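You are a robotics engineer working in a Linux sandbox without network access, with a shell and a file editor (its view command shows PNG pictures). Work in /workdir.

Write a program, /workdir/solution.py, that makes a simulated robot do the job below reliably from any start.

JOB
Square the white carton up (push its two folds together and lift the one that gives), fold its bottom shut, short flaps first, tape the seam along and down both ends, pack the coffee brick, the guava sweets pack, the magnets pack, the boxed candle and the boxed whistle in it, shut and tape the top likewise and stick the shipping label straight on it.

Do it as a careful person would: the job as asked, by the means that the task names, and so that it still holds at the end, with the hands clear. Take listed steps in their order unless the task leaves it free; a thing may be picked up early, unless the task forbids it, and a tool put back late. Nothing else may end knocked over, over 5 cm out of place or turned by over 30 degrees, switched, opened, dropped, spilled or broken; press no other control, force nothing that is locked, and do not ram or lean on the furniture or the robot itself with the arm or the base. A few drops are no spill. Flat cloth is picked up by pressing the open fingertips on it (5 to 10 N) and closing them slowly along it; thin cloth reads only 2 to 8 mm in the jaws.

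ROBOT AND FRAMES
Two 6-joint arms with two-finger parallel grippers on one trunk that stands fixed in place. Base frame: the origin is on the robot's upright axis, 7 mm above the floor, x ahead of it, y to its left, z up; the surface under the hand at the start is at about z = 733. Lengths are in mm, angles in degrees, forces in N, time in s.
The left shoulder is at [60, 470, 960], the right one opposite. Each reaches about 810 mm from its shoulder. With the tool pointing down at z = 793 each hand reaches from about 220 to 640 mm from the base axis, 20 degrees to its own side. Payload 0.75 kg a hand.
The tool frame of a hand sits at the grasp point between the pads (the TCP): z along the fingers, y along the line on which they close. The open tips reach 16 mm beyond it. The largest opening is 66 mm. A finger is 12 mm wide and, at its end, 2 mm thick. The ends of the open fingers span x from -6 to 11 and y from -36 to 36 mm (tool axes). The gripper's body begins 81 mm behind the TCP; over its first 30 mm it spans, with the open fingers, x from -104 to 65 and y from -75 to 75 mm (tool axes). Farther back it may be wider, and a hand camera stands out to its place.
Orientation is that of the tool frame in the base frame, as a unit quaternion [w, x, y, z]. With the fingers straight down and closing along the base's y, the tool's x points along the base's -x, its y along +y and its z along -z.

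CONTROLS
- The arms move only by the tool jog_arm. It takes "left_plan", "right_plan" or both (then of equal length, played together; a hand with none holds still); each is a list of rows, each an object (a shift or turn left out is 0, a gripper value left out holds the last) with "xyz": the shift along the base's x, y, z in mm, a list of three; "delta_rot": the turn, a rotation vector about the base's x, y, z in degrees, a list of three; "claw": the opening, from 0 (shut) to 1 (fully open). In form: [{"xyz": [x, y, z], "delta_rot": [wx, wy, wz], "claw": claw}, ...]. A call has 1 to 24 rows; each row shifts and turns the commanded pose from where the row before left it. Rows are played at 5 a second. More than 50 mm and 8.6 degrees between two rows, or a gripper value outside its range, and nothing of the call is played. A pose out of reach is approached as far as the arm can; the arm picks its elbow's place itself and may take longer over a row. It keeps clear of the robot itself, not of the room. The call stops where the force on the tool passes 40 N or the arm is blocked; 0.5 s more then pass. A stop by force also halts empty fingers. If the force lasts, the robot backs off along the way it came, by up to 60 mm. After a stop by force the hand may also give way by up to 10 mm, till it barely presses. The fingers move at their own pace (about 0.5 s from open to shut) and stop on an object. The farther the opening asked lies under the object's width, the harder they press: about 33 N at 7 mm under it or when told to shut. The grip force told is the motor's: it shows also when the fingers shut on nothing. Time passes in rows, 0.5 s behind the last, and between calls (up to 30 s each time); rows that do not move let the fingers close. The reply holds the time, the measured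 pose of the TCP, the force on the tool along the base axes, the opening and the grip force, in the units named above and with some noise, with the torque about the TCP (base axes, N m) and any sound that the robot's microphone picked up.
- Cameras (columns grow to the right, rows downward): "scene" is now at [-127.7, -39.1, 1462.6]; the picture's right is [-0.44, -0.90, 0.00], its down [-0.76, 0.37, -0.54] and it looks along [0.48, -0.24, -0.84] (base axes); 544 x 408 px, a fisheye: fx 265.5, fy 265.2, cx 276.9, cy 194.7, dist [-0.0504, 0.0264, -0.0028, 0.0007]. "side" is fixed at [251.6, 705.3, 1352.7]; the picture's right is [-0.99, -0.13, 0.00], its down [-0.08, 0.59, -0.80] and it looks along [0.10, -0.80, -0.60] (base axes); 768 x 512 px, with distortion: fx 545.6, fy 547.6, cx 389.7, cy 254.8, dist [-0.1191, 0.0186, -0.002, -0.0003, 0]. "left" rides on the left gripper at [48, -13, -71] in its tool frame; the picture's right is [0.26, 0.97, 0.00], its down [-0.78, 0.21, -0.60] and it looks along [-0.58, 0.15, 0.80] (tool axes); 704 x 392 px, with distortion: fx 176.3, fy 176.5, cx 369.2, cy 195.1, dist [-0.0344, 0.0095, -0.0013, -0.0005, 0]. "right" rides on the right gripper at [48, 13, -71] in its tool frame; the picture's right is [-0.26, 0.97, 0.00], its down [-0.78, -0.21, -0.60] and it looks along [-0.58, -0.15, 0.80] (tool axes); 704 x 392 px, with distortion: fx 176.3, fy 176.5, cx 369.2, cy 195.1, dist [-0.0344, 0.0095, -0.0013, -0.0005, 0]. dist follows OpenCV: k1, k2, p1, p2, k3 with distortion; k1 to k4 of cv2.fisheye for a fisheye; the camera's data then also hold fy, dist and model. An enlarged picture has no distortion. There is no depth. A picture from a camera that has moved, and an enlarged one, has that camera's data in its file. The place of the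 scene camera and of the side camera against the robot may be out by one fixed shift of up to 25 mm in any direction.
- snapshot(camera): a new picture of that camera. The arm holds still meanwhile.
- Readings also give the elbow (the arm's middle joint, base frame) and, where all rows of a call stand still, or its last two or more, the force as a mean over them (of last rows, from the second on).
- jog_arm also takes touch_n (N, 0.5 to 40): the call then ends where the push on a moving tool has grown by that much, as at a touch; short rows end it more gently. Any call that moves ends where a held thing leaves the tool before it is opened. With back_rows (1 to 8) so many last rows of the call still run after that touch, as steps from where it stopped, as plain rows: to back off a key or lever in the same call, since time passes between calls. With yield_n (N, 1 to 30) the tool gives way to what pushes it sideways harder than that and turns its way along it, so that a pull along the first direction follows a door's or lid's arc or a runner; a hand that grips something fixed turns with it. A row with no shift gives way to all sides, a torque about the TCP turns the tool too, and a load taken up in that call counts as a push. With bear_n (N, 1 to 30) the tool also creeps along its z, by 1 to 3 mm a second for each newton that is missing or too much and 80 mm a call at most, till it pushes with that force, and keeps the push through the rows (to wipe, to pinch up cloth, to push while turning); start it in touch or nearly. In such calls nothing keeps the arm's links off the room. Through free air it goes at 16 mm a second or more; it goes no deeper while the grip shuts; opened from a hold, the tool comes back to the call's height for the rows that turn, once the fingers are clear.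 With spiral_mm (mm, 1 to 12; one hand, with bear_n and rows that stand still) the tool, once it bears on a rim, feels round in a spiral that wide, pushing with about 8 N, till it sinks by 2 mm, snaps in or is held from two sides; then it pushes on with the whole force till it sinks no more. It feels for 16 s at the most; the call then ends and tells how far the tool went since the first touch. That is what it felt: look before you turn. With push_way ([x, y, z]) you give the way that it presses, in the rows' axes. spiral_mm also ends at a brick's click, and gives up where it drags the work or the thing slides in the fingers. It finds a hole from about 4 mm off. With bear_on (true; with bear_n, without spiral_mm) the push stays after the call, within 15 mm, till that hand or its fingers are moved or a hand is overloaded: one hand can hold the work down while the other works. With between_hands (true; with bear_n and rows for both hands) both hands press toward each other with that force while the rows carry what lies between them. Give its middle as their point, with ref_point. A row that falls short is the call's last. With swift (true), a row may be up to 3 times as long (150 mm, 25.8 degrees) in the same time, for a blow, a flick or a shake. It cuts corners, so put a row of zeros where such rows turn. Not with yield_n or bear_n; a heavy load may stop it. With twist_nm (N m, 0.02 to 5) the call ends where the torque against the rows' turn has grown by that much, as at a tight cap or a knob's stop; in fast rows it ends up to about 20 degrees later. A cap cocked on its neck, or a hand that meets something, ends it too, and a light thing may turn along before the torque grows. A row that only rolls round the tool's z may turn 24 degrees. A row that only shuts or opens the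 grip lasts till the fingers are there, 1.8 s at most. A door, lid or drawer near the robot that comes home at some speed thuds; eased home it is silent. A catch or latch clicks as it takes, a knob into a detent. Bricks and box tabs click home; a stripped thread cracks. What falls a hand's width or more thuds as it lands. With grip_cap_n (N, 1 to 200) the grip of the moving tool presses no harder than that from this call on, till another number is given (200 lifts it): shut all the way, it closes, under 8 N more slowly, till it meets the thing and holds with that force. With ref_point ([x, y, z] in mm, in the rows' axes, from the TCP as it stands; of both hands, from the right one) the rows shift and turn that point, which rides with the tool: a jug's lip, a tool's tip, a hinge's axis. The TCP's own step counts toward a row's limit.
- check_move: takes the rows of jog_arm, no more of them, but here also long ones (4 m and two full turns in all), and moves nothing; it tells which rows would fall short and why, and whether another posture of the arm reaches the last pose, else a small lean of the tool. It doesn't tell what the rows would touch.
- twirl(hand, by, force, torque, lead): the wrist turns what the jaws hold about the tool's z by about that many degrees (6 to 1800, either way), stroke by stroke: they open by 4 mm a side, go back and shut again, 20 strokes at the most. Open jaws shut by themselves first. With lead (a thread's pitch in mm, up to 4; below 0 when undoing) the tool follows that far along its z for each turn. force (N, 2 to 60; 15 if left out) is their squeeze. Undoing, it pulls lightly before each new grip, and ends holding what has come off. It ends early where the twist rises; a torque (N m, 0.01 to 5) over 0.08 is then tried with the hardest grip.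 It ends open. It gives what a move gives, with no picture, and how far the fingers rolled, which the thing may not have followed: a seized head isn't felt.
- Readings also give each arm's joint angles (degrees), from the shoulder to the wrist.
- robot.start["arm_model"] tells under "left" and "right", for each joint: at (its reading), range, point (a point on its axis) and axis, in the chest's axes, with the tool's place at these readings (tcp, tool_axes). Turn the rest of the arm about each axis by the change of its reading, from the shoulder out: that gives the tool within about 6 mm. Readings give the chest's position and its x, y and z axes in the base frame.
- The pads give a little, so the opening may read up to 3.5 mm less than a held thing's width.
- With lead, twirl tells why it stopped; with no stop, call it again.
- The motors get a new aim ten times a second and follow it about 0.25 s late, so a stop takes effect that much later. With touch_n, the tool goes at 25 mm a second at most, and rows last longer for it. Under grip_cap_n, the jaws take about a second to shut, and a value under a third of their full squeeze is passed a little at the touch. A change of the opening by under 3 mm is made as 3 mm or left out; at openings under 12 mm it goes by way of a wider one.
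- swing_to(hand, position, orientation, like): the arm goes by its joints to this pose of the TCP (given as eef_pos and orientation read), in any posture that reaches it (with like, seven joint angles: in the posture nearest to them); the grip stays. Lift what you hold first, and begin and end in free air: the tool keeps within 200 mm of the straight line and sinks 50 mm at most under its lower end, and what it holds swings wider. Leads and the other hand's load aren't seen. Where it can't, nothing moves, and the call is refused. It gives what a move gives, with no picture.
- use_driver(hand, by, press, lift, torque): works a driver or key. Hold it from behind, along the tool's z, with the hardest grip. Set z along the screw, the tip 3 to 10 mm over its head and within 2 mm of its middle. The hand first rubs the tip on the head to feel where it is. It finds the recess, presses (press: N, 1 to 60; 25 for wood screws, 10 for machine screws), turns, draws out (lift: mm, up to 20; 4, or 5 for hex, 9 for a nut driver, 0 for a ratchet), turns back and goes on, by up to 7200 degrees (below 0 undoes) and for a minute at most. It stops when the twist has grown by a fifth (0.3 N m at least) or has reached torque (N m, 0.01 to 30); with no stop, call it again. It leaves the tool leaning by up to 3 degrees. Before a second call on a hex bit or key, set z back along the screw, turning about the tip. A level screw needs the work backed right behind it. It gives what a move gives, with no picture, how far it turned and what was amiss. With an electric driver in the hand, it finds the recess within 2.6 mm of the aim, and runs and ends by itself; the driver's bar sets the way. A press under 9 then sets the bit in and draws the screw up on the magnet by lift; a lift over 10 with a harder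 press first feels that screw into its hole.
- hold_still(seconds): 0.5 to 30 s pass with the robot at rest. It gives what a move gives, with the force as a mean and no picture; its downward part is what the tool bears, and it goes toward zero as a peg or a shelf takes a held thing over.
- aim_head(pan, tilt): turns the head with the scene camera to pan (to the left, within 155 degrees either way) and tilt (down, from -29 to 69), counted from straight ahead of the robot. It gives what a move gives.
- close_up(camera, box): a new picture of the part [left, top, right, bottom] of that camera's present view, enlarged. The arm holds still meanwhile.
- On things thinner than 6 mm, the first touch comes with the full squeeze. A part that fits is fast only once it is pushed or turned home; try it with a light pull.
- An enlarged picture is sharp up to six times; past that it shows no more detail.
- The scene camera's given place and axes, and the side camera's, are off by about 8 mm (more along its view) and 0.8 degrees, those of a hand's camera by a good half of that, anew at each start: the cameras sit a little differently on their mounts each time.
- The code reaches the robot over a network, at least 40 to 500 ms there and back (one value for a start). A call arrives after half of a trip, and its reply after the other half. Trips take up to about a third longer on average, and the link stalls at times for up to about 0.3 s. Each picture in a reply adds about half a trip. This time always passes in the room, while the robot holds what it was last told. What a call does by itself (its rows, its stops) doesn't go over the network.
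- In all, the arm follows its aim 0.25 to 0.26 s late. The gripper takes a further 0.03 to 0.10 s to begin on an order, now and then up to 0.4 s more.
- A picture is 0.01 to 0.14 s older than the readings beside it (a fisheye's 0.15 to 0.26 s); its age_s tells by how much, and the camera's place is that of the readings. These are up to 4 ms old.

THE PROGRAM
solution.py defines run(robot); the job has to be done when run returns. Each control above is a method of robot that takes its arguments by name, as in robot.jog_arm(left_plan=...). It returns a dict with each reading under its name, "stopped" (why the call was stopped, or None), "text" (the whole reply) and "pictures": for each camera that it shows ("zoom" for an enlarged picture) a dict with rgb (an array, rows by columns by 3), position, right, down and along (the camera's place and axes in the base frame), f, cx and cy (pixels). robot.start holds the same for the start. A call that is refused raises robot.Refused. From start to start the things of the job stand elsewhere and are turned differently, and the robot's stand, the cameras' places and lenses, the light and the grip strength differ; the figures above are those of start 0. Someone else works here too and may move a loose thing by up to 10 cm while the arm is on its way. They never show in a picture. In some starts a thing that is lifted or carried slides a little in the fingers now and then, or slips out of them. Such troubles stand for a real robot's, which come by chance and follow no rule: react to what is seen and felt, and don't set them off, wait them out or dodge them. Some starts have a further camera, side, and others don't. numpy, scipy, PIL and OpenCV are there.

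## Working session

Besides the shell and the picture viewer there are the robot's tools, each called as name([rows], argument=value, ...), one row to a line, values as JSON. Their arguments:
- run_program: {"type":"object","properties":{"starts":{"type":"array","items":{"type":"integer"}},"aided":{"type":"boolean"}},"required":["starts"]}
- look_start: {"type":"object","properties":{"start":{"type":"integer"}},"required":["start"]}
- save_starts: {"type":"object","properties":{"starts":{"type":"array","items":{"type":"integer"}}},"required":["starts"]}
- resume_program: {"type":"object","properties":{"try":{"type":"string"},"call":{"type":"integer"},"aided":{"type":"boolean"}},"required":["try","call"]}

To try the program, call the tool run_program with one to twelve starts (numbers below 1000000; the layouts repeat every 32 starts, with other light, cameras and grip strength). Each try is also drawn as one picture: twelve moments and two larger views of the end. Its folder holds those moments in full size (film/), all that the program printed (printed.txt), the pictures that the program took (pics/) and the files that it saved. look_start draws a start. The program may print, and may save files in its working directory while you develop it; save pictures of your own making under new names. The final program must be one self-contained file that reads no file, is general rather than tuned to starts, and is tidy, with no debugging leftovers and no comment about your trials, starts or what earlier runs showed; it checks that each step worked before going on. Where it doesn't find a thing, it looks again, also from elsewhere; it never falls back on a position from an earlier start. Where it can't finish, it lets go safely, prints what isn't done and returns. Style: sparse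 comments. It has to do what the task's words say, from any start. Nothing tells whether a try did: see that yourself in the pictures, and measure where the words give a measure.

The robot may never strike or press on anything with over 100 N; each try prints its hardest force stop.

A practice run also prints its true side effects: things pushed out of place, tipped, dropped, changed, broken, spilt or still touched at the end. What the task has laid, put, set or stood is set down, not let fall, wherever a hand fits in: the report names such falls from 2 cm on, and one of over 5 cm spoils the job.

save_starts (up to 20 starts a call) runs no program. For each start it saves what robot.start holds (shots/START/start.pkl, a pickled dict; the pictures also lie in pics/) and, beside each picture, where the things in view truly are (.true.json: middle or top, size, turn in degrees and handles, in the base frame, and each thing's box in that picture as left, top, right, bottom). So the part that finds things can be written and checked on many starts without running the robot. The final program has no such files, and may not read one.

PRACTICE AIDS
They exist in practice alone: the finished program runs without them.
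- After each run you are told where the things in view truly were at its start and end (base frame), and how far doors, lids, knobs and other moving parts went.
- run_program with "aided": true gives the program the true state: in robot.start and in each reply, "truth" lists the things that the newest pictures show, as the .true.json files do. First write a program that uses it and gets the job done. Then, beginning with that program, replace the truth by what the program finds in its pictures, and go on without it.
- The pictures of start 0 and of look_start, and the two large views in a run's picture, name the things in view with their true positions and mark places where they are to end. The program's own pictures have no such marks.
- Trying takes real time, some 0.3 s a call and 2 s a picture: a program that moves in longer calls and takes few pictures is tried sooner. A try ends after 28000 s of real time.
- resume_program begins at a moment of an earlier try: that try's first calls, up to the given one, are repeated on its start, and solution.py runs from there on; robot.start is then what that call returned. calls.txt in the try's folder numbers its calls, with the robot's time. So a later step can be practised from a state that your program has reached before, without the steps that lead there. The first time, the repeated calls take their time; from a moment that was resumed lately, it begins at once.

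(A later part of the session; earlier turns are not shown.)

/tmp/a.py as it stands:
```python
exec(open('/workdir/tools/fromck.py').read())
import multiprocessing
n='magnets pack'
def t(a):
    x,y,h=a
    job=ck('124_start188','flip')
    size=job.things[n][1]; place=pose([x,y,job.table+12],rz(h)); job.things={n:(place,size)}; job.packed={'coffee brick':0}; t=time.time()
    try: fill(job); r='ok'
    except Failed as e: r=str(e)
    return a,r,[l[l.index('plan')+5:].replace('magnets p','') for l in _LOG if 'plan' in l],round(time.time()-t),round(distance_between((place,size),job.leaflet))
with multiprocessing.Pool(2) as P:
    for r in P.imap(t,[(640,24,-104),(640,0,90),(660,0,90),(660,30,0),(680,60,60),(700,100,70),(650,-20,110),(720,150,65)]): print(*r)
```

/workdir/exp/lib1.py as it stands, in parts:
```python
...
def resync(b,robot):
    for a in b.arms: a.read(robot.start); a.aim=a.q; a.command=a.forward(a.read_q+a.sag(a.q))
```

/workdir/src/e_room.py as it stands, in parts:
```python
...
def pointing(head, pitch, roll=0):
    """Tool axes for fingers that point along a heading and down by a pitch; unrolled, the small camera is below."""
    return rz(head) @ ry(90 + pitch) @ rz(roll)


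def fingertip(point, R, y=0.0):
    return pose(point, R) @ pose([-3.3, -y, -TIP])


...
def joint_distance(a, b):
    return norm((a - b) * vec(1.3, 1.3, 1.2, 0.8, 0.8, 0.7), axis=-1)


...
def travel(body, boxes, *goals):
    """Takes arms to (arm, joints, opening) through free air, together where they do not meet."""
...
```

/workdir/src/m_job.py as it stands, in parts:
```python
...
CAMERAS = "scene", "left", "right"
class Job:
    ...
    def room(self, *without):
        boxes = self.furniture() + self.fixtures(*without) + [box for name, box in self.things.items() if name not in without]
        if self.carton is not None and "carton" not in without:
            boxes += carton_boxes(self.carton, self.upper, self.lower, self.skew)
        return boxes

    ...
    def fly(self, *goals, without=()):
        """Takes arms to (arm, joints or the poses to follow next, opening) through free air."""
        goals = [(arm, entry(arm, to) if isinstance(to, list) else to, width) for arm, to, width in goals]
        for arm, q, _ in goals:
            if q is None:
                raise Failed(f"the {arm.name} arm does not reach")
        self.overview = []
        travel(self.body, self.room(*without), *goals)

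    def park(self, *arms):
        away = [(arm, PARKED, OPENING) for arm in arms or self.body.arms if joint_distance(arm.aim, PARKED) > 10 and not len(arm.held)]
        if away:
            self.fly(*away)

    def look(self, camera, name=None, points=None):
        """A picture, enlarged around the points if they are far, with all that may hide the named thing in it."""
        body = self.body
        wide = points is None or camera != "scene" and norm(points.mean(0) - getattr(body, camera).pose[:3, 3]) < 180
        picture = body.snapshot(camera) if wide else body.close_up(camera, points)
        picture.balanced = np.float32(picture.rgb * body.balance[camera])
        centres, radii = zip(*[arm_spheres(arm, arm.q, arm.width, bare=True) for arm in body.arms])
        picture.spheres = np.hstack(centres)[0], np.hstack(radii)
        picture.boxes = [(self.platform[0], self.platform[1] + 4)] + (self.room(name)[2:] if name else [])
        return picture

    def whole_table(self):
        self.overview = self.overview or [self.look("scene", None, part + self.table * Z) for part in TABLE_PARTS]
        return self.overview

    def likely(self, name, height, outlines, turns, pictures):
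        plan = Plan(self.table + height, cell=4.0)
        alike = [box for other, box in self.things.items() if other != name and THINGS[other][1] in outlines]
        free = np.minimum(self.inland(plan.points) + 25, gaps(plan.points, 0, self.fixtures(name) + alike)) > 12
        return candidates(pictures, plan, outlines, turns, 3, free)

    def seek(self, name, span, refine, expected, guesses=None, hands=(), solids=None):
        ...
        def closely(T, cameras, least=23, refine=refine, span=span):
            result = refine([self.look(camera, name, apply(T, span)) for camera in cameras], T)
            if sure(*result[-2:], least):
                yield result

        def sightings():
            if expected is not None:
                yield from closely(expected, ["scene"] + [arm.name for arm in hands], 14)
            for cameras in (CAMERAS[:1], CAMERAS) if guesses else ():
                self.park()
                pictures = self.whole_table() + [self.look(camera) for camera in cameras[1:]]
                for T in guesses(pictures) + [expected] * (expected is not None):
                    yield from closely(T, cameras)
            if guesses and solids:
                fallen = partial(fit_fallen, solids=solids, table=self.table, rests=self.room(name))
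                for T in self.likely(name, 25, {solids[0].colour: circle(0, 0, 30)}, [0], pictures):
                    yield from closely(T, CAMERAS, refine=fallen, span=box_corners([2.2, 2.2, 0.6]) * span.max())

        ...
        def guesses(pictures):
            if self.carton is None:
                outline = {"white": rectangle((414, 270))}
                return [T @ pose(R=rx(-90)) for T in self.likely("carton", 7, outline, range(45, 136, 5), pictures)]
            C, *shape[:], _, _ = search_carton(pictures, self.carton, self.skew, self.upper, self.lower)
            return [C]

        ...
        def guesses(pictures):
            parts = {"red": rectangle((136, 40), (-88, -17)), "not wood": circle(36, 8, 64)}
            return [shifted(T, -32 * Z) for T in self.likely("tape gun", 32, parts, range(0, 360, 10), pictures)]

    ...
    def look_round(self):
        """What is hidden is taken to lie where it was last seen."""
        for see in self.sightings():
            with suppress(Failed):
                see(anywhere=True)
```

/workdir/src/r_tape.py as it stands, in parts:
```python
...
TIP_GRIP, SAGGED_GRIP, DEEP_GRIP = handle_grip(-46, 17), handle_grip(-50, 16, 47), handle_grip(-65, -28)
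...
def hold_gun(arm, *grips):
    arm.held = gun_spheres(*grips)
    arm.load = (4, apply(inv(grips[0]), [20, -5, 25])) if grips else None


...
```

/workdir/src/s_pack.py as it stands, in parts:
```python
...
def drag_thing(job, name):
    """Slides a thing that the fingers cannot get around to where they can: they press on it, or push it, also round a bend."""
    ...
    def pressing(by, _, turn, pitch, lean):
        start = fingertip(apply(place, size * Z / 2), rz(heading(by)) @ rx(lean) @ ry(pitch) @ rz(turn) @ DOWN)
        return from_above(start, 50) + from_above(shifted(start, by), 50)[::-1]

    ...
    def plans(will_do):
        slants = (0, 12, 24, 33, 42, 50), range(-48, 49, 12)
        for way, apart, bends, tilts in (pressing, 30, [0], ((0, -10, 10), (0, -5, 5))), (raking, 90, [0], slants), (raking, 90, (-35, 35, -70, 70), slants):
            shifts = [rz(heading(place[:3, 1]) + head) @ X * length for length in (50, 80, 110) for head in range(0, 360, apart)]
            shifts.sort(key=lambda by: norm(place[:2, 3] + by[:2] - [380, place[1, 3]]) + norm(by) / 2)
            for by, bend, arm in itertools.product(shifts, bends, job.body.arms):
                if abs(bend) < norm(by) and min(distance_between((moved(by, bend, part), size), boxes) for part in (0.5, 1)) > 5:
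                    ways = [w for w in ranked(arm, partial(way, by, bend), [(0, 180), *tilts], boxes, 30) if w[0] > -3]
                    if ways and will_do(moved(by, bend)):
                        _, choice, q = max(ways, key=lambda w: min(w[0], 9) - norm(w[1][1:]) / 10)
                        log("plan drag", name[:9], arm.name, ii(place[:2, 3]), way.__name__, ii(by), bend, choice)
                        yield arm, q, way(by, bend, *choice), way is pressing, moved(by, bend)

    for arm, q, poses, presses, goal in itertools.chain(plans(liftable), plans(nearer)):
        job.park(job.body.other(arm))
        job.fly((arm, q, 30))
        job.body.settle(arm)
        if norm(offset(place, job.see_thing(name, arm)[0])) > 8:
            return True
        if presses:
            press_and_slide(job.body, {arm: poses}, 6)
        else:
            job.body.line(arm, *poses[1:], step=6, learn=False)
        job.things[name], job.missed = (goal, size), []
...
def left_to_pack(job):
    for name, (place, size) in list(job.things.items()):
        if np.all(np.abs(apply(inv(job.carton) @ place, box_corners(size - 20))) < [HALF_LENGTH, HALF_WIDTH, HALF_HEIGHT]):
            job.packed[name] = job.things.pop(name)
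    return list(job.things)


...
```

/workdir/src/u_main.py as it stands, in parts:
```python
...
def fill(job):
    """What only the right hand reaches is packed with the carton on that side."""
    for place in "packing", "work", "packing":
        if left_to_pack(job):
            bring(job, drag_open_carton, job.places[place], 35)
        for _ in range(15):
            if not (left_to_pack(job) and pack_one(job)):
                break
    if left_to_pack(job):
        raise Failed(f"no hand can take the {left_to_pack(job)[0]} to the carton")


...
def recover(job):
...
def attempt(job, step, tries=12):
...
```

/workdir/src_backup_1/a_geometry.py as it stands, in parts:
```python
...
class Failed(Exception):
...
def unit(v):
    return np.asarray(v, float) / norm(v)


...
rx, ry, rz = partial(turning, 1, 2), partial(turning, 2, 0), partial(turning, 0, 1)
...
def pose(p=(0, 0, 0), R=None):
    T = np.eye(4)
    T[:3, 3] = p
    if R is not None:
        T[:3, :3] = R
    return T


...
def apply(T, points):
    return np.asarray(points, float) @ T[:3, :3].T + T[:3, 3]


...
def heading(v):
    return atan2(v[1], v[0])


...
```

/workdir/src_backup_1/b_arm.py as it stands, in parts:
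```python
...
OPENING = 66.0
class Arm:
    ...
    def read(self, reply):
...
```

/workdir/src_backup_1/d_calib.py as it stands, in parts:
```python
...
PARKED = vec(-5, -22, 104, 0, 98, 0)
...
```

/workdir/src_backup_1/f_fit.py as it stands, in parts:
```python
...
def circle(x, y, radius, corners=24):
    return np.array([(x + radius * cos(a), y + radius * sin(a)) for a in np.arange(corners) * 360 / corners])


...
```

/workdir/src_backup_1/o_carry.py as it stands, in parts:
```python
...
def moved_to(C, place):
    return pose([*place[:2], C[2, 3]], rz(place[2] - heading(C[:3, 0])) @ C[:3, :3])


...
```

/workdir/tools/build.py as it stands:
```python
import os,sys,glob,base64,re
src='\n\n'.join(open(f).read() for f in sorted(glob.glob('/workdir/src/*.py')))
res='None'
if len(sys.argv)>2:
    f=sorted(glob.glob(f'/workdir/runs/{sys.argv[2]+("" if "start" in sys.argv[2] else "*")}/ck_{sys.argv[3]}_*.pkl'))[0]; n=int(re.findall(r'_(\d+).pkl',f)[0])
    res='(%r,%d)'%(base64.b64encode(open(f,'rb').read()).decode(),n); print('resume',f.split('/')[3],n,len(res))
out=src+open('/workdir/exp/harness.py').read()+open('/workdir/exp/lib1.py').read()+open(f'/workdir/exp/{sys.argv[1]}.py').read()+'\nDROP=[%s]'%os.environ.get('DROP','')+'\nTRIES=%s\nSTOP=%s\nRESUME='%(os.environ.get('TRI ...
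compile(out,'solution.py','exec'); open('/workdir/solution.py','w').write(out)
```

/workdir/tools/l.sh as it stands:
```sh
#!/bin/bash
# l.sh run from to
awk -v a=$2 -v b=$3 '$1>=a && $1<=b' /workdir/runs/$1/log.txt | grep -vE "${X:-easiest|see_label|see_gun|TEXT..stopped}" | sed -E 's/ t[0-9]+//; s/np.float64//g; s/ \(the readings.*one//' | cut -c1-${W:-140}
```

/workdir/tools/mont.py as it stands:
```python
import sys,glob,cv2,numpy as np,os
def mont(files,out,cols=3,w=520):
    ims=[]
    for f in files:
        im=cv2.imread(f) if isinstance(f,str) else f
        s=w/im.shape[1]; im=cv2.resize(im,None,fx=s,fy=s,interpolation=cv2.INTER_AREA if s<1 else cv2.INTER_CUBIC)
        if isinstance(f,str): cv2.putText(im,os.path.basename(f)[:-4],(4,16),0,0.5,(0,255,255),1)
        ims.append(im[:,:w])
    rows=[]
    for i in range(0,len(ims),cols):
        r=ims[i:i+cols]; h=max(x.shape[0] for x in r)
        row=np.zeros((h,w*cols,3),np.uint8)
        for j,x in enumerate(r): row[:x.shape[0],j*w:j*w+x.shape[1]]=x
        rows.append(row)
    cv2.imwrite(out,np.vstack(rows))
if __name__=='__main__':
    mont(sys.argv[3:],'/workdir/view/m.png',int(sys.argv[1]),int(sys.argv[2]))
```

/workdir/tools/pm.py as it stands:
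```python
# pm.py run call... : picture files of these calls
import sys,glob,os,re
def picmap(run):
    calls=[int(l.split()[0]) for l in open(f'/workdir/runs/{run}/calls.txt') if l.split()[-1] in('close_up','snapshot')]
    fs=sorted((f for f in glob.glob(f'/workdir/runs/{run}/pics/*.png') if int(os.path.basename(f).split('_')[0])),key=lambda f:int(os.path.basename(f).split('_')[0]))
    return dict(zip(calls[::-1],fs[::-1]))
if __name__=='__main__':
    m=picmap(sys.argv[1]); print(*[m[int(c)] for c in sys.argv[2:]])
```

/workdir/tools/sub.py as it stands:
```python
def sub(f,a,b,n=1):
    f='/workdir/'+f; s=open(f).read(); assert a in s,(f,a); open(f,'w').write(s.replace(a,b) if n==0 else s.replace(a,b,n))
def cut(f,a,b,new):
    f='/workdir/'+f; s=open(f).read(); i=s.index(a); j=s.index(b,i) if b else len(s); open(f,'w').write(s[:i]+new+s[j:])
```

resume_program(try="123_start188", call=470, aided=true)

```text
start 188: the program ran to its end; ended at 1262 s after 150 calls; force stops 0; side effects: none; picture: runs/125_start188/film.png
truly, at the start (base frame, mm): white carton middle [420.0, -140.0, 736.0], turned -104.0 degrees; coffee brick middle [367.0, 105.0, 752.0], turned -104.0 degrees; white carton inside top [377.0, -129.0, 823.0], turned -104.0 degrees; guava sweets pack middle [454.0, 84.0, 749.0], turned -104.0 degrees; magnets pack middle [539.0, 53.0, 746.0], turned -102.0 degrees; boxed candle middle [653.0, 119.0, 753.0], turned 39.0 degrees; boxed whistle middle [597.0, -247.0, 751.0], turned -21.0 degrees; shipping label middle [576.0, -409.0, 810.0], turned -104.0 degrees; white carton back wall middle [380.0, -305.0, 746.0], turned to 178.0 degrees (shut 90.0, open 0.0); white carton back top flap middle [471.0, -327.0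, 746.0], turned to 0.0 degrees (shut 90.0, open 0.0); white carton back bottom flap middle [289.0, -282.0, 746.0], turned to 0.0 degrees (shut 90.0, open 0.0); white carton left wall middle [429.0, -105.0, 743.0], turned to 2.0 degrees (shut 90.0, open 0.0); white carton front top flap middle [512.0, -162.0, 736.0], turned to 0.0 degrees (shut 90.0, open 0.0); white carton front bottom flap middle [329.0, -117.0, 736.0], turned to 0.0 degrees (shut 90.0, open 0.0); white carton left top flap middle [516.0, -127.0, 743.0], turned to 0.0 degrees (shut 90.0, open 0.0); white carton left bottom flap middle [341.0, -84.0, 743.0], turned to 0.0 degrees (shut 90.0, open 0.0)
truly, at the end (base frame, mm): white carton middle [432.0, 73.0, 787.0], turned -90.0 degrees; coffee brick middle [380.0, 127.0, 760.0], turned 92.0 degrees; white carton inside top [346.0, 73.0, 742.0], turned -90.0 degrees; guava sweets pack middle [378.0, 14.0, 757.0], turned -88.0 degrees; magnets pack middle [560.0, 90.0, 746.0], turned -104.0 degrees; boxed candle middle [308.0, 125.0, 761.0], turned 88.0 degrees; boxed whistle middle [309.0, 29.0, 759.0], turned 91.0 degrees; shipping label middle [576.0, -409.0, 810.0], turned -104.0 degrees; white carton front top flap middle [429.0, 73.0, 881.0], turned to 4.2 degrees (shut 90.0, open 0.0); white carton front bottom flap middle [389.0, 73.0, 736.0], turned to 90.0 degrees (shut 90.0, open 0.0); white carton left bottom flap middle [347.0, 148.0, 740.0], turned to 89.7 degrees (shut 90.0, open 0.0); white carton left wall middle [345.0, 191.0, 787.0], turned to 87.7 degrees (shut 90.0, open 0.0); white carton left top flap middle [345.0, 192.0, 877.0], turned to -1.3 degrees (shut 90.0, open 0.0); white carton right bottom flap middle [345.0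, -9.0, 740.0], turned to 89.7 degrees (shut 90.0, open 0.0); white carton right wall middle [346.0, -52.0, 787.0], turned to 87.7 degrees (shut 90.0, open 0.0); white carton right top flap middle [347.0, -53.0, 877.0], turned to -1.3 degrees (shut 90.0, open 0.0)
truly, parts that move: white carton back wall turns from 90 (shut) to 0 (open) degrees: 178 at the start, 87.2 to 178 on the way, 92.3 at the end; white carton back top flap turns from 90 (shut) to 0 (open) degrees: 0 at the start, -1 to 3.5 on the way, -0.6 at the end; white carton back bottom flap turns from 90 (shut) to 0 (open) degrees: 0 at the start, 0 to 90.3 on the way, 90 at the end; white carton left wall turns from 90 (shut) to 0 (open) degrees: 2 at the start, 2 to 92.8 on the way, 87.7 at the end; white carton front top flap turns from 90 (shut) to 0 (open) degrees: 0 at the start, -1.8 to 17 on the way, 4.2 at the end; white carton front bottom flap turns from 90 (shut) to 0 (open) degrees: 0 at the start, -2.5 to 90.3 on the way, 90 at the end; white carton left top flap turns from 90 (shut) to 0 (open) degrees: 0 at the start, -4.7 to 0 on the way, -1.3 at the end; white carton left bottom flap turns from 90 (shut) to 0 (open) degrees: 0 at the start, 0 to 94.9 on the way, 89.7 at the end
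```

```bash
cd /workdir && grep "RESULT\|GAVE\|see_thing" runs/125_start188/log.txt | cut -c1-170
```

```text
467 t1037 see_thing 0/0! 0/0! 0/22! 0/29! 2/2! 24/78! 8/89! 6/27! 13/33! 17/49! 14/48! 21/36! FAILED
472 t1103 see_thing 32/32 magnets p (3 0 0; 0.8) (50 24)
479 t1112 see_thing 32/32 magnets p (4 0 0; 0.8) (50 24)
479 t1112 RESULT 42 0 30 (640 23 748) moved 0 0.00
488 t1131 see_thing 38/39 magnets p (2 -1 0; 0.5) (50 24)
496 t1142 see_thing 33/33 magnets p (2 -1 0; -0.1) (50 24)
496 t1142 RESULT 42 90 0 (640 23 748) moved 0 0.00
504 t1154 see_thing 32/32 magnets p (3 -0 0; 0.6) (50 24)
511 t1164 see_thing 33/33 magnets p (3 -0 0; 0.6) (50 24)
511 t1164 RESULT 48 0 30 (640 23 748) moved 0 0.00
517 t1171 see_thing 32/32 magnets p (3 0 0; 0.7) (50 24)
523 t1179 see_thing 24/32 magnets p (14 -3 -0; -0.3) (50 24)
523 t1179 RESULT 42 0 0 (640 23 748) moved 21 0.00
529 t1186 see_thing 32/32 magnets p (3 -0 0; 0.9) (50 24)
535 t1194 see_thing 32/32 magnets p (2 -0 -0; 0.3) (50 24)
535 t1194 RESULT 35 0 30 (624 36 748) moved 18 0.00
543 t1207 see_thing 37/37 magnets p (2 -1 -0; 0.2) (50 24)
549 t1215 see_thing 31/33 magnets p (1 -1 0; 0.4) (50 24)
549 t1215 RESULT 35 90 0 (610 48 748) moved 19 0.00
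556 t1228 see_thing 32/32 magnets p (2 -0 0; 0.6) (50 24)
562 t1236 see_thing 20/31 magnets p (10 -2 0; -0.6) (50 24)
562 t1236 RESULT 28 0 30 (594 59 748) moved 19 0.00
570 t1252 see_thing 32/32 magnets p (2 1 0; 0.8) (50 24)
576 t1260 see_thing 30/30 magnets p (3 0 -0; 0.6) (50 24)
576 t1260 RESULT 20 0 30 (579 71 748) moved 21 0.00
```

```bash
cd /workdir && cat > /tmp/e.py <<'E'
exec(open('tools/sub.py').read())
sub('src/s_pack.py','''        start = fingertip(apply(place, size * Z / 2), rz(heading(by))''','''        start = fingertip(apply(place, size * Z / 2) + unit(by) * pitch / 3, rz(heading(by))''')
sub('src/s_pack.py','''        slants = (0, 12, 24, 33, 42, 50), range(-48, 49, 12)
        for way, apart, bends, tilts in (pressing, 30, [0], ((0, -10, 10), (0, -5, 5))), (raking, 90, [0], slants), (raking, 90, (-35, 35, -70, 70), slants):
''','''        slants = (0, 12, 24, 33, 42, 50), range(-48, 49, 12)
        for way, opening, apart, bends, tilts in ((pressing, 30, 30, [0], ((0, -10, 10), (0, -5, 5))),
                                                  (raking, 30, 90, [0], slants), (raking, 30, 90, (-35, 35, -70, 70), slants),
                                                  (pressing, 0, 30, [0], ((20, 28, 35, 42), (0, -10, 10)))):
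''')
sub('src/s_pack.py','''[(0, 180), *tilts], boxes, 30)''','''[(0, 180), *tilts], boxes, opening)''')
sub('src/s_pack.py','''yield arm, q, way(by''','''yield arm, q, opening, way(by''')
sub('src/s_pack.py','''    for arm, q, poses, presses, goal in''','''    for arm, q, opening, poses, presses, goal in''')
sub('src/s_pack.py','''job.fly((arm, q, 30))''','''job.fly((arm, q, opening))''')
sub('src/m_job.py','''    def look(self, camera,''','''    def peer(self):
        """Holds the free hands high over the table, from where their cameras see behind the carton."""
        self.fly(*[(arm, [pose([460, 150 * arm.side, self.table + 330], pointing(-38 * arm.side, 80))], OPENING)
                   for arm in self.body.arms if not len(arm.held)])

    def look(self, camera,''')
sub('src/m_job.py','''        def sightings():
            if expected is not None:
                yield from closely(expected, ["scene"] + [arm.name for arm in hands], 14)
            for cameras in (CAMERAS[:1], CAMERAS) if guesses else ():
                self.park()
                pictures = self.whole_table() + [self.look(camera) for camera in cameras[1:]]
                for T in guesses(pictures) + [expected] * (expected is not None):
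                    yield from closely(T, cameras)
            if guesses and solids:
                fallen = partial(fit_fallen, solids=solids, table=self.table, rests=self.room(name))
                for T in self.likely(name, 25, {solids[0].colour: circle(0, 0, 30)}, [0], pictures):
''','''        def widely(stance, cameras):
            stance()
            return self.whole_table() + [self.look(camera) for camera in cameras[1:]]

        def sightings():
            if expected is not None:
                yield from closely(expected, ["scene"] + [arm.name for arm in hands], 14)
            for stance, cameras in ((self.park, CAMERAS[:1]), (self.park, CAMERAS), (self.peer, CAMERAS)) if guesses else ():
                for T in guesses(widely(stance, cameras)) + [expected] * (expected is not None):
                    yield from closely(T, cameras)
            if guesses and solids:
                fallen = partial(fit_fallen, solids=solids, table=self.table, rests=self.room(name))
                for T in self.likely(name, 25, {solids[0].colour: circle(0, 0, 30)}, [0], widely(self.park, CAMERAS)):
''')
sub('src/m_job.py','''        self.overview = []
        travel(self.body, self.room(*without), *goals)

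    def park(self, *arms):
        away = [(arm, PARKED, OPENING) for arm in arms or self.body.arms if joint_distance(arm.aim, PARKED) > 10 and not len(arm.held)]
        if away:
            self.fly(*away)
''','''        if goals:
            self.overview = []
            travel(self.body, self.room(*without), *goals)

    def park(self, *arms):
        self.fly(*[(arm, PARKED, OPENING) for arm in arms or self.body.arms if joint_distance(arm.aim, PARKED) > 10 and not len(arm.held)])
''')
sub('src/m_job.py','''            with suppress(Failed):
                see(anywhere=True)
''','''            with suppress(Failed):
                see(anywhere=True)
            self.park()
''')
E
python3 /tmp/e.py; python3 /tmp/a.py; grep -n "anywhere=True" src/*.py | cut -c1-150; cat src/n_square.py | sed -n 1,200p | grep -n "see_carton" 
```

```text
(640, 24, -104) ok ['drag  left (640 24) pressing (-107 27 0) 0 (180, 42, 10)', 'aside  left (0, -15, 0, 0, 11) (533 51) (415 340)', 'aside  left (0, 0, 0, 0, 0) (415 340) (340 85)', ' r (0, -30) -1'] 26 109
(640, 0, 90) no hand can take the magnets pack to the carton [] 34 95
(660, 0, 90) no hand can take the magnets pack to the carton [] 31 76
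(660, 30, 0) ok ['drag  left (660 30) pressing (-43 25 0) 0 (0, 42, 0)', 'aside  left (0, -45, 0, -12, -6) (617 55) (340 85)', ' r (0, -30) -1'] 25 76
(680, 60, 60) ok ['drag  left (680 60) pressing (-43 25 0) 0 (0, 42, 10)', 'drag  left (637 85) raking (-40 -69 0) -70 (180, 24, 48)', 'aside  left (0, -30, 0, 0, 0) (564 51) (340 85)', ' r (0, -30) -1'] 27 71
(700, 100, 70) ok ['drag  left (700 100) pressing (-32 38 0) 0 (0, 42, -10)', 'drag  left (668 138) raking (27 75 0) 70 (0, 24, -36)', ' l (0, 20) 6'] 17 71
(650, -20, 110) no hand can take the magnets pack to the carton ['drag  right (650 -20) pressing (-32 -38 0) 0 (0, 42, 0)', 'drag  right (618 -58) raking (17 -47 0) -35 (0, 24, 36)'] 45 73
(720, 150, 65) ok ['drag  left (720 150) pressing (-100 46 0) 0 (180, 42, 10)', 'aside  left (0, 0, 0, 0, -11) (620 196) (415 340)', ' l (0, 20) 8'] 15 75
src/m_job.py:241:            see(anywhere=True)
src/m_job.py:256:                see(anywhere=True)
src/o_carry.py:63:    if lying(job.see_carton(anywhere=True, by=search_carton)) != lying(course[-1]):
src/o_carry.py:186:        job.see_carton(anywhere=True)
src/r_tape.py:107:    left_at, now = job.gun, job.see_gun(anywhere=True)
src/r_tape.py:115:        job.see_gun(*job.body.arms, anywhere=True)
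src/r_tape.py:116:        job.see_carton(anywhere=True)
src/r_tape.py:314:    job.see_gun(anywhere=True)
src/s_pack.py:192:        job.see_thing(name, arm, anywhere=True)
src/s_pack.py:223:                job.see_thing(name, arm, anywhere=True)
60:    F = ground_frame(job.see_carton(), job.skew)
85:    F = ground_frame(job.see_carton(), job.skew)
92:    job.see_carton()
108:    job.see_carton()
```

```bash
cd /workdir && cat > /tmp/e.py <<'E'
exec(open('tools/sub.py').read())
sub('src/m_job.py','''        self.fly(*[(arm, [pose([460, 150 * arm.side, self.table + 330], pointing(-38 * arm.side, 80))], OPENING)
                   for arm in self.body.arms if not len(arm.held)])
''','''        with suppress(Failed):
            self.fly(*[(arm, [pose([460, 150 * arm.side, self.table + 330], pointing(-38 * arm.side, 80))], OPENING)
                       for arm in self.body.arms if not len(arm.held)])
''')
sub('src/u_main.py','''    if left_to_pack(job):
        raise Failed(f"no hand can take the {left_to_pack(job)[0]} to the carton")''','''    if left_to_pack(job):
        name = left_to_pack(job)[0]
        drag_thing(job, name)  # so that the next try finds it handier
        raise Failed(f"no hand can take the {name} to the carton")''')
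E
python3 /tmp/e.py; cat > exp/e6.py <<'E'
def main(robot,st):
    b,job,k=st; resync(b,robot); n='magnets pack'; a=b.left
    size=job.things[n][1]; job.packed={m:t for m,t in job.things.items() if m!=n}; job.things={n:(pose([542,47,job.table+12],rz(-102)),size)}
    job.carton=moved_to(job.carton,job.places['packing']); recover(job)
    attempt(job,fill,3)
E
python3 tools/build.py e6 124_start188 flip
```

```text
resume 124_start188 426 30136
```

resume_program(try="123_start188", call=470, aided=true)

```text
start 188: the program ran to its end; ended at 1288 s after 134 calls; force stops 0; side effects: none; picture: runs/126_start188/film.png
truly, at the start (base frame, mm): white carton middle [420.0, -140.0, 736.0], turned -104.0 degrees; coffee brick middle [367.0, 105.0, 752.0], turned -104.0 degrees; white carton inside top [377.0, -129.0, 823.0], turned -104.0 degrees; guava sweets pack middle [454.0, 84.0, 749.0], turned -104.0 degrees; magnets pack middle [539.0, 53.0, 746.0], turned -102.0 degrees; boxed candle middle [653.0, 119.0, 753.0], turned 39.0 degrees; boxed whistle middle [597.0, -247.0, 751.0], turned -21.0 degrees; shipping label middle [576.0, -409.0, 810.0], turned -104.0 degrees; white carton back wall middle [380.0, -305.0, 746.0], turned to 178.0 degrees (shut 90.0, open 0.0); white carton back top flap middle [471.0, -327.0, 746.0], turned to 0.0 degrees (shut 90.0, open 0.0); white carton back bottom flap middle [289.0, -282.0, 746.0], turned to 0.0 degrees (shut 90.0, open 0.0); white carton left wall middle [429.0, -105.0, 743.0], turned to 2.0 degrees (shut 90.0, open 0.0); white carton front top flap middle [512.0, -162.0, 736.0], turned to 0.0 degrees (shut 90.0, open 0.0); white carton front bottom flap middle [329.0, -117.0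, 736.0], turned to 0.0 degrees (shut 90.0, open 0.0); white carton left top flap middle [516.0, -127.0, 743.0], turned to 0.0 degrees (shut 90.0, open 0.0); white carton left bottom flap middle [341.0, -84.0, 743.0], turned to 0.0 degrees (shut 90.0, open 0.0)
truly, at the end (base frame, mm): white carton middle [446.0, -100.0, 787.0], turned -71.0 degrees; coffee brick middle [379.0, -65.0, 760.0], turned 111.0 degrees; guava sweets pack middle [413.0, -173.0, 757.0], turned -70.0 degrees; magnets pack middle [382.0, -68.0, 803.0], turned -70.0 degrees; boxed candle middle [311.0, -91.0, 761.0], turned 107.0 degrees; boxed whistle middle [342.0, -181.0, 759.0], turned 109.0 degrees; shipping label middle [576.0, -409.0, 810.0], turned -104.0 degrees; white carton front top flap middle [445.0, -100.0, 881.0], turned to 0.9 degrees (shut 90.0, open 0.0); white carton left top flap middle [324.0, -15.0, 877.0], turned to -1.3 degrees (shut 90.0, open 0.0); white carton back top flap middle [283.0, -162.0, 881.0], turned to -0.5 degrees (shut 90.0, open 0.0); white carton right top flap middle [405.0, -247.0, 877.0], turned to -1.3 degrees (shut 90.0, open 0.0); white carton left wall middle [325.0, -16.0, 787.0], turned to 87.7 degrees (shut 90.0, open 0.0); white carton back wall middle [283.0, -162.0, 787.0], turned to 92.3 degrees (shut 90.0, open 0.0); white carton left bottom flap middle [340.0, -56.0, 740.0], turned to 89.7 degrees (shut 90.0, open 0.0); white carton front bottom flap middle [405.0, -114.0, 736.0], turned to 90.0 degrees (shut 90.0, open 0.0); white carton right wall middle [404.0, -246.0, 787.0], turned to 87.7 degrees (shut 90.0, open 0.0)
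truly, parts that move: white carton back wall turns from 90 (shut) to 0 (open) degrees: 178 at the start, 92.3 to 178 on the way, 92.3 at the end; white carton back top flap turns from 90 (shut) to 0 (open) degrees: 0 at the start, -0.6 to 0 on the way, -0.5 at the end; white carton back bottom flap turns from 90 (shut) to 0 (open) degrees: 0 at the start, 0 to 90 on the way, 90 at the end; white carton left wall turns from 90 (shut) to 0 (open) degrees: 2 at the start, 2 to 87.7 on the way, 87.7 at the end; white carton front top flap turns from 90 (shut) to 0 (open) degrees: 0 at the start, -0.9 to 0.9 on the way, 0.9 at the end; white carton front bottom flap turns from 90 (shut) to 0 (open) degrees: 0 at the start, 0 to 90 on the way, 90 at the end; white carton left top flap turns from 90 (shut) to 0 (open) degrees: 0 at the start, -1.3 to 0 on the way, -1.3 at the end; white carton left bottom flap turns from 90 (shut) to 0 (open) degrees: 0 at the start, 0 to 89.8 on the way, 89.7 at the end
```

```bash
cd /workdir && W=200 tools/l.sh 126_start188 0 2000
```

```text
432 see_carton 85/104 at (396 48 97) err (1 -1 0 0) skew -3 (0 -1 0 0) W88 B[90 90 90? 90?] T[-1 -1 -1 -1]
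434 see_carton 67/77 at (396 48 97) err (0 -1 0 0) skew -3 (0 -1 0 1) W88? B[90? 90? 90? 90?] T[-1 -1? -1? -1?]
467 see_thing 0/0! 0/0! 0/22! 0/29! 0/0! 23/77! 9/87! 7/24! 0/0! 73/75 magnets p (2 1 -0; 0.2) (50 24)
470 see_carton 72/88 at (396 48 97) err (1 -1 0 0) skew -3 (0 -1 0 0) W88 B[90? 90 90? 90?] T[-1 -1 -1 -1]
477 see_carton 58/66 at (368 -135 109) err (2 0 0 1) skew -1 (0 -2 0 0) W88 B[90? 90 90? 90?] T[-1 -1 1 0]
477 plan drag magnets p left (641 24) pressing (-107 27 0) 0 (180, 42, 10)
486 see_thing 49/56 magnets p (4 0 0; 0.3) (50 24)
498 see_thing 0/42! 37/37 magnets p (0 -0 -0; 0.7) (24 50)
498 plan drag magnets p left (610 30) raking (-106 28 0) 0 (180, 42, 36)
506 see_thing 52/53 magnets p (2 -1 -0; -0.7) (24 50)
510 see_thing 64/66 magnets p (1 -0 -1; -0.6) (24 50)
510 plan aside magnets p left (0, 0, 0, 0, 0) (488 74) (325 100)
513 see_thing 52/53 magnets p (1 -0 -1; -0.9) (24 50)
520 see_thing 57/58 magnets p (2 -0 -1; -1.0) (24 50)
522 picked magnets pack 23.20 [ 0.7 -2.   0.6 -0.5 -0.3 -0. ]
527 see_held 48/53 magnets p (1 1 -2; -0.8) slid (-2 0 1 0 1 0)
531 magnets pack  in K (237 -34 -28) want (236 -36 -28) yaw -33.44 tilt 90 e (1 -1 -1 0 0 0) 32.20 carton (-2 0 -1)
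533 see_thing 57/61 magnets p (1 -0 -0; -0.5) (24 50)
533 plan magnets p r (0, -20) 7
538 see_thing 57/62 magnets p (1 -0 -0; -1.3) (24 50)
545 see_thing 55/60 magnets p (1 0 -0; -2.3) (24 50)
548 picked magnets pack 23.20 [-1.2 -0.  -1.4 -0.1 -0.1 -0.1]
550 see_carton 58/65 at (367 -136 109) err (2 -1 0 1) skew -1 (0 0 0 1) W88 B[90 90 90 90?] T[-1 -1? 1 0]
554 see_held 53/60 magnets p (0 -0 0; -1.0) slid (0 -1 -2 1 0 -1)
558 magnets pack  in K (55 -36 16) want (55 -30 20) yaw 0.34 tilt 90 e (1 -1 1 0 0 0) 32.20 carton (-2 1 -1)
560 END real 285
```

```bash
cd /workdir && cat > exp/e6.py <<'E'
def main(robot,st):
    b,job,k=st; resync(b,robot); hold_gun(b.right,TIP_GRIP); b.right.bends=(-1,); b.right.opening=0; b.left.opening=OPENING; recover(job)
    attempt(job,tape_seam,4); attempt(job,stick_label,2)
E
python3 tools/build.py e6 124_start187 fold2
```

```text
resume 124_start187 585 29956
```

resume_program(try="123_start187", call=641, aided=true)

```text
start 187: the program ran to its end; ended at 1632 s after 186 calls; force stops 0; side effects: none; picture: runs/127_start187/film.png
truly, at the start (base frame, mm): white carton middle [360.0, -165.0, 738.0], turned -86.0 degrees; coffee brick middle [616.0, 36.0, 755.0], turned -13.0 degrees; white carton inside top [316.0, -168.0, 825.0], turned -86.0 degrees; guava sweets pack middle [655.0, 136.0, 752.0], turned -180.0 degrees; magnets pack middle [640.0, -85.0, 749.0], turned 106.0 degrees; boxed candle middle [353.0, 46.0, 756.0], turned -23.0 degrees; boxed whistle middle [502.0, 44.0, 754.0], turned 85.0 degrees; shipping label middle [596.0, -441.0, 812.0], turned -121.0 degrees; white carton back wall middle [371.0, -334.0, 748.0], turned to 178.0 degrees (shut 90.0, open 0.0); white carton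 back top flap middle [465.0, -328.0, 748.0], turned to 0.0 degrees (shut 90.0, open 0.0); white carton back bottom flap middle [277.0, -340.0, 748.0], turned to 0.0 degrees (shut 90.0, open 0.0); label feeder middle [619.0, -454.0, 774.0], turned -121.0 degrees; red tape gun middle [417.0, -584.0, 766.0], turned -10.0 degrees; white carton front top flap middle [454.0, -159.0, 738.0], turned to 0.0 degrees (shut 90.0, open 0.0); white carton left wall middle [358.0, -130.0, 745.0], turned to 2.0 degrees (shut 90.0, open 0.0); white carton left top flap middle [448.0, -124.0, 745.0], turned to 0.0 degrees (shut 90.0, open 0.0)
truly, at the end (base frame, mm): white carton middle [476.0, -52.0, 789.0], turned -75.0 degrees; coffee brick middle [413.0, -14.0, 762.0], turned -75.0 degrees; white carton inside top [392.0, -74.0, 744.0], turned -75.0 degrees; guava sweets pack middle [445.0, -123.0, 759.0], turned 105.0 degrees; magnets pack middle [410.0, -16.0, 792.0], turned 105.0 degrees; boxed candle middle [343.0, -36.0, 763.0], turned 104.0 degrees; boxed whistle middle [362.0, -130.0, 761.0], turned -69.0 degrees; shipping label middle [357.0, -88.0, 842.0], turned 16.0 degrees; red tape gun middle [418.0, -586.0, 766.0], turned -9.0 degrees; white carton right top flap middle [413.0, -154.0, 836.0], turned to 89.9 degrees (shut 90.0, open 0.0)
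truly, parts that move: white carton back wall turns from 90 (shut) to 0 (open) degrees: 178 at the start, 82.4 to 178 on the way, 92.3 at the end; white carton back top flap turns from 90 (shut) to 0 (open) degrees: 0 at the start, -0.5 to 90.3 on the way, 90.2 at the end; white carton back bottom flap turns from 90 (shut) to 0 (open) degrees: 0 at the start, -1 to 90.3 on the way, 90 at the end; white carton front top flap turns from 90 (shut) to 0 (open) degrees: 0 at the start, -2 to 90.3 on the way, 90.1 at the end; white carton left wall turns from 90 (shut) to 0 (open) degrees: 2 at the start, 2 to 97.6 on the way, 87.7 at the end; white carton left top flap turns from 90 (shut) to 0 (open) degrees: 0 at the start, 0 to 93 on the way, 89.9 at the end; white carton front bottom flap turns from 90 (shut) to 0 (open) degrees: 0 at the start, -1.5 to 90.3 on the way, 90 at the end; white carton left bottom flap turns from 90 (shut) to 0 (open) degrees: 0 at the start, 0 to 94.5 on the way, 89.7 at the end
```

```bash
cd /workdir && X="easiest|aim|see_label" W=200 tools/l.sh 127_start187 0 2000
```

```text
589 see_carton 100/105 at (365 -142 106) err (1 -1 0 0) skew -1 (89 44 89 47) W88 B[90 90? 90? 90?] T[89 89 47 46]
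591 see_carton 100/105 at (365 -142 106) err (1 0 0 0) skew -1 (89 44 89 47) W88 B[90 90? 90? 90?] T[89 89 47 46]
638 see_held_gun 93/116 roller err (0 2 2) slid (6 2 35 0 18 0) 21.70
647 see_held_gun 64/72 roller err (0 2 5) slid (3 7 2 1 0 -1) 21.70
652 deep 12.00 (3 2 3)
659 see_carton 89/97 at (364 -142 105) err (1 -1 0 0) skew -2 (90 45 89 47) W88 B[90 90? 90? 90?] T[89 89 47 46]
666 see_carton 87/111 at (382 -189 106) err (1 0 1 1) skew -2 (89 89 89 91) W88 B[90 90? 90 90?] T[90 89? 90 90]
666 SLID (17 -49 -2) 9.10
671 see_held_gun 93/109 roller err (-3 1 4) slid (-3 3 -3 -1 1 0) 12.00
673 TEXT ['heard: rip, snap, rip']
674 TEXT ['heard: rip']
680 see_held_gun 70/92 roller err (-2 -2 2) slid (-2 -4 0 0 1 0) 12.00
682 TEXT ['heard: rip']
683 TEXT ['heard: rip, rip']
688 TEXT ['heard: rip, rip, rip, rip']
689 TEXT ['heard: rip']
692 TEXT ['heard: rip']
694 TEXT ['heard: rip, rip, rip']
696 TEXT ['heard: snap, rip, snap']
705 see_gun 125/131 (0 0 -0; 0.7)
708 see_carton 59/78 at (383 -189 107) err (1 0 0 0) skew -1 (89 89 89 91) W88 B[90 90? 90? 90?] T[90 90 90 90]
711 tape (38 38 39 39 40 40 40 40 40 39 37 35 0 0 38 37) (26 27 29 31 32 33 34 35 37 36 35 35 0 0 45 45) (44 45 45 44 43 43 41 39 38 30 28 29 45 47 0 0)
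711 plan slide [('right', 10, ((400, -80, (106.66671634148051)), 0, 0, -10))]
716 see_carton 78/87 at (382 -189 107) err (1 -1 0 0) skew -1 (90 90 90 90) W88 B[90? 90? 90 90?] T[90 90 90 90]
728 see_carton 73/83 at (396 -78 105) err (1 0 0 0) skew -2 (90 90 90 90) W88 B[90? 90? 90 90?] T[90 90 90 90]
728 plan label (396 -78 105) 12.00 (0, 30, 90)
739 see_carton 76/88 at (396 -78 105) err (1 -1 0 0) skew -2 (90 90 90 90) W88 B[90? 90? 90? 90?] T[90? 90 90 90]
746 see_held_label 30/34 grip (-59 0 8) {'name': 'shipping label', 'centre': [406.0, -252.1, 909.1], 'size': [76.0, 114.0, 0.0], 'yaw': 15.1, 'tilt': 43, 'foot_top_z': [874.0, 947.0]}
752 laid  [ 1.1 39.   8.9] yaw 0 tilt 1 [-0.2 18.8] tips (576 -50 248) (-43 39 13) F (4 0 2) (-3 0 9) 0.20 {}
768 done  [-1.1 38.6 -0.1] yaw 1 tilt 0 [-0.2  0.8] tips (-48 38 24) (-145 39 81) F (-1 1 -3) (0 1 -3) 8.40 {}
771 see_stuck_label 36/25 (-1 39 1) 0.46 (-0 -0 1; -0.6)
771 END real 505
```

```bash
cd /workdir; ls shots/128 shots/128/pics shots/146 shots/160 2>&1 | head -40; python3 - <<'E'
import json,glob
for s in 128,146,160:
    T={}
    for f in glob.glob(f'/workdir/shots/{s}/**/*.true.json',recursive=True):
        d=json.load(open(f)); d=d if isinstance(d,list) else d.get('things',d)
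        for t in d: T[t['name']]=t
    print(s,[(n[:14],[round(v) for v in t['centre'][:2]],t.get('yaw')) for n,t in T.items() if 'flap' not in n and 'wall' not in n and 'centre' in t])
E
python3 tools/mont.py 3 500 $(for s in 128 160; do find shots/$s -name "*scene.png" | head -1; done) runs/122_start146/film/03*.png
```

```text
shots/128:
pics
start.pkl

shots/128/pics:
000_left.json
000_left.png
000_left.true.json
000_right.json
000_right.png
000_right.true.json
000_scene.json
000_scene.png
000_scene.true.json
000_side.json
000_side.png
000_side.true.json

shots/146:
pics
start.pkl

shots/160:
pics
start.pkl
128 [('white carton', [451, -404], -111.0), ('coffee brick', [371, -165], -95.0), ('guava sweets p', [455, -119], -98.0), ('magnets pack', [716, -280], 8.0), ('boxed candle', [640, -158], 58.0), ('boxed whistle', [672, -449], -132.0), ('shipping label', [743, -627], -109.0)]
146 [('white carton', [327, -284], -150.0), ('coffee brick', [398, -70], -120.0), ('guava sweets p', [491, -130], -81.0), ('magnets pack', [693, -171], 149.0), ('boxed candle', [549, -215], 48.0), ('boxed whistle', [535, -392], -80.0), ('shipping label', [346, -566], -139.0), ('label feeder', [363, -586], -139.0), ('red tape gun', [78, -684], -49.0)]
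160 [('coffee brick', [451, -119], -140.0), ('guava sweets p', [542, -146], -143.0), ('magnets pack', [612, -445], -37.0), ('boxed candle', [645, -305], 13.0), ('boxed whistle', [462, -533], -177.0), ('shipping label', [386, -709], -154.0), ('red tape gun', [25, -667], -64.0)]
```

View /workdir/view/m.png

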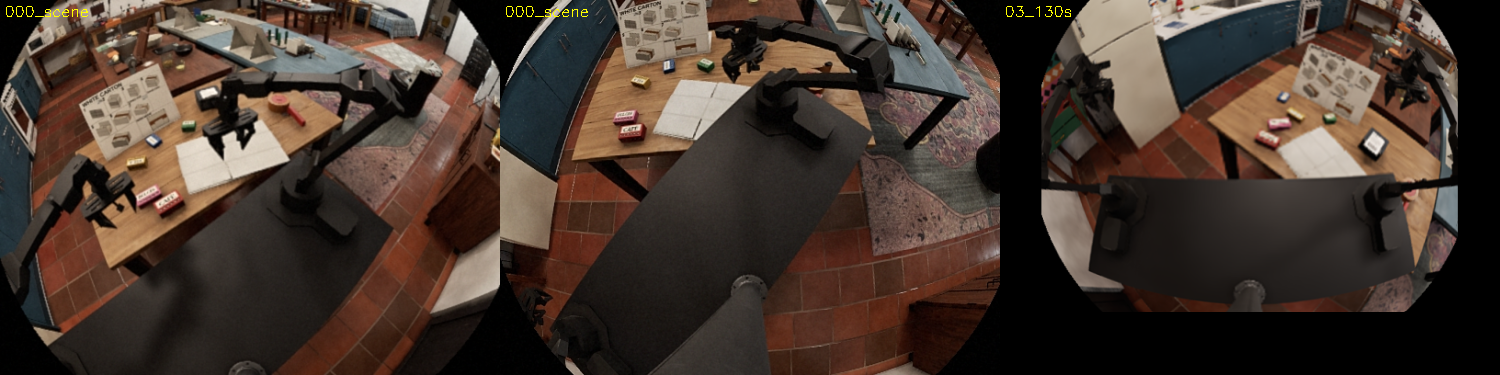

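```bash
cd /workdir && timeout 570 python3 tools/dryall.py; TRIES=7 python3 tools/build.py full
```

```text
0: 502c; 1: 489c; 2: 520c; 3: 465c; 4: 446c; 5: 454c; 6: 512c; 7: 498c; 8: 548c; 9: 516c; 10: 526c; 11: 515c; 12: 526c stand-3; 13: 495c; 14: 498c; 15: 489c; 16: 514c; 17: 473c; 18: 491c; 19: 443c; 20: 453c drag; 21: 463c; 22: 482c; 23: 452c drag; 24: 509c; 25: 460c; 26: 458c; 27: 481c; 28: 526c pack 20s ['boxed candle']; 29: 445c; 30: 492c; 31: 491c; 
```

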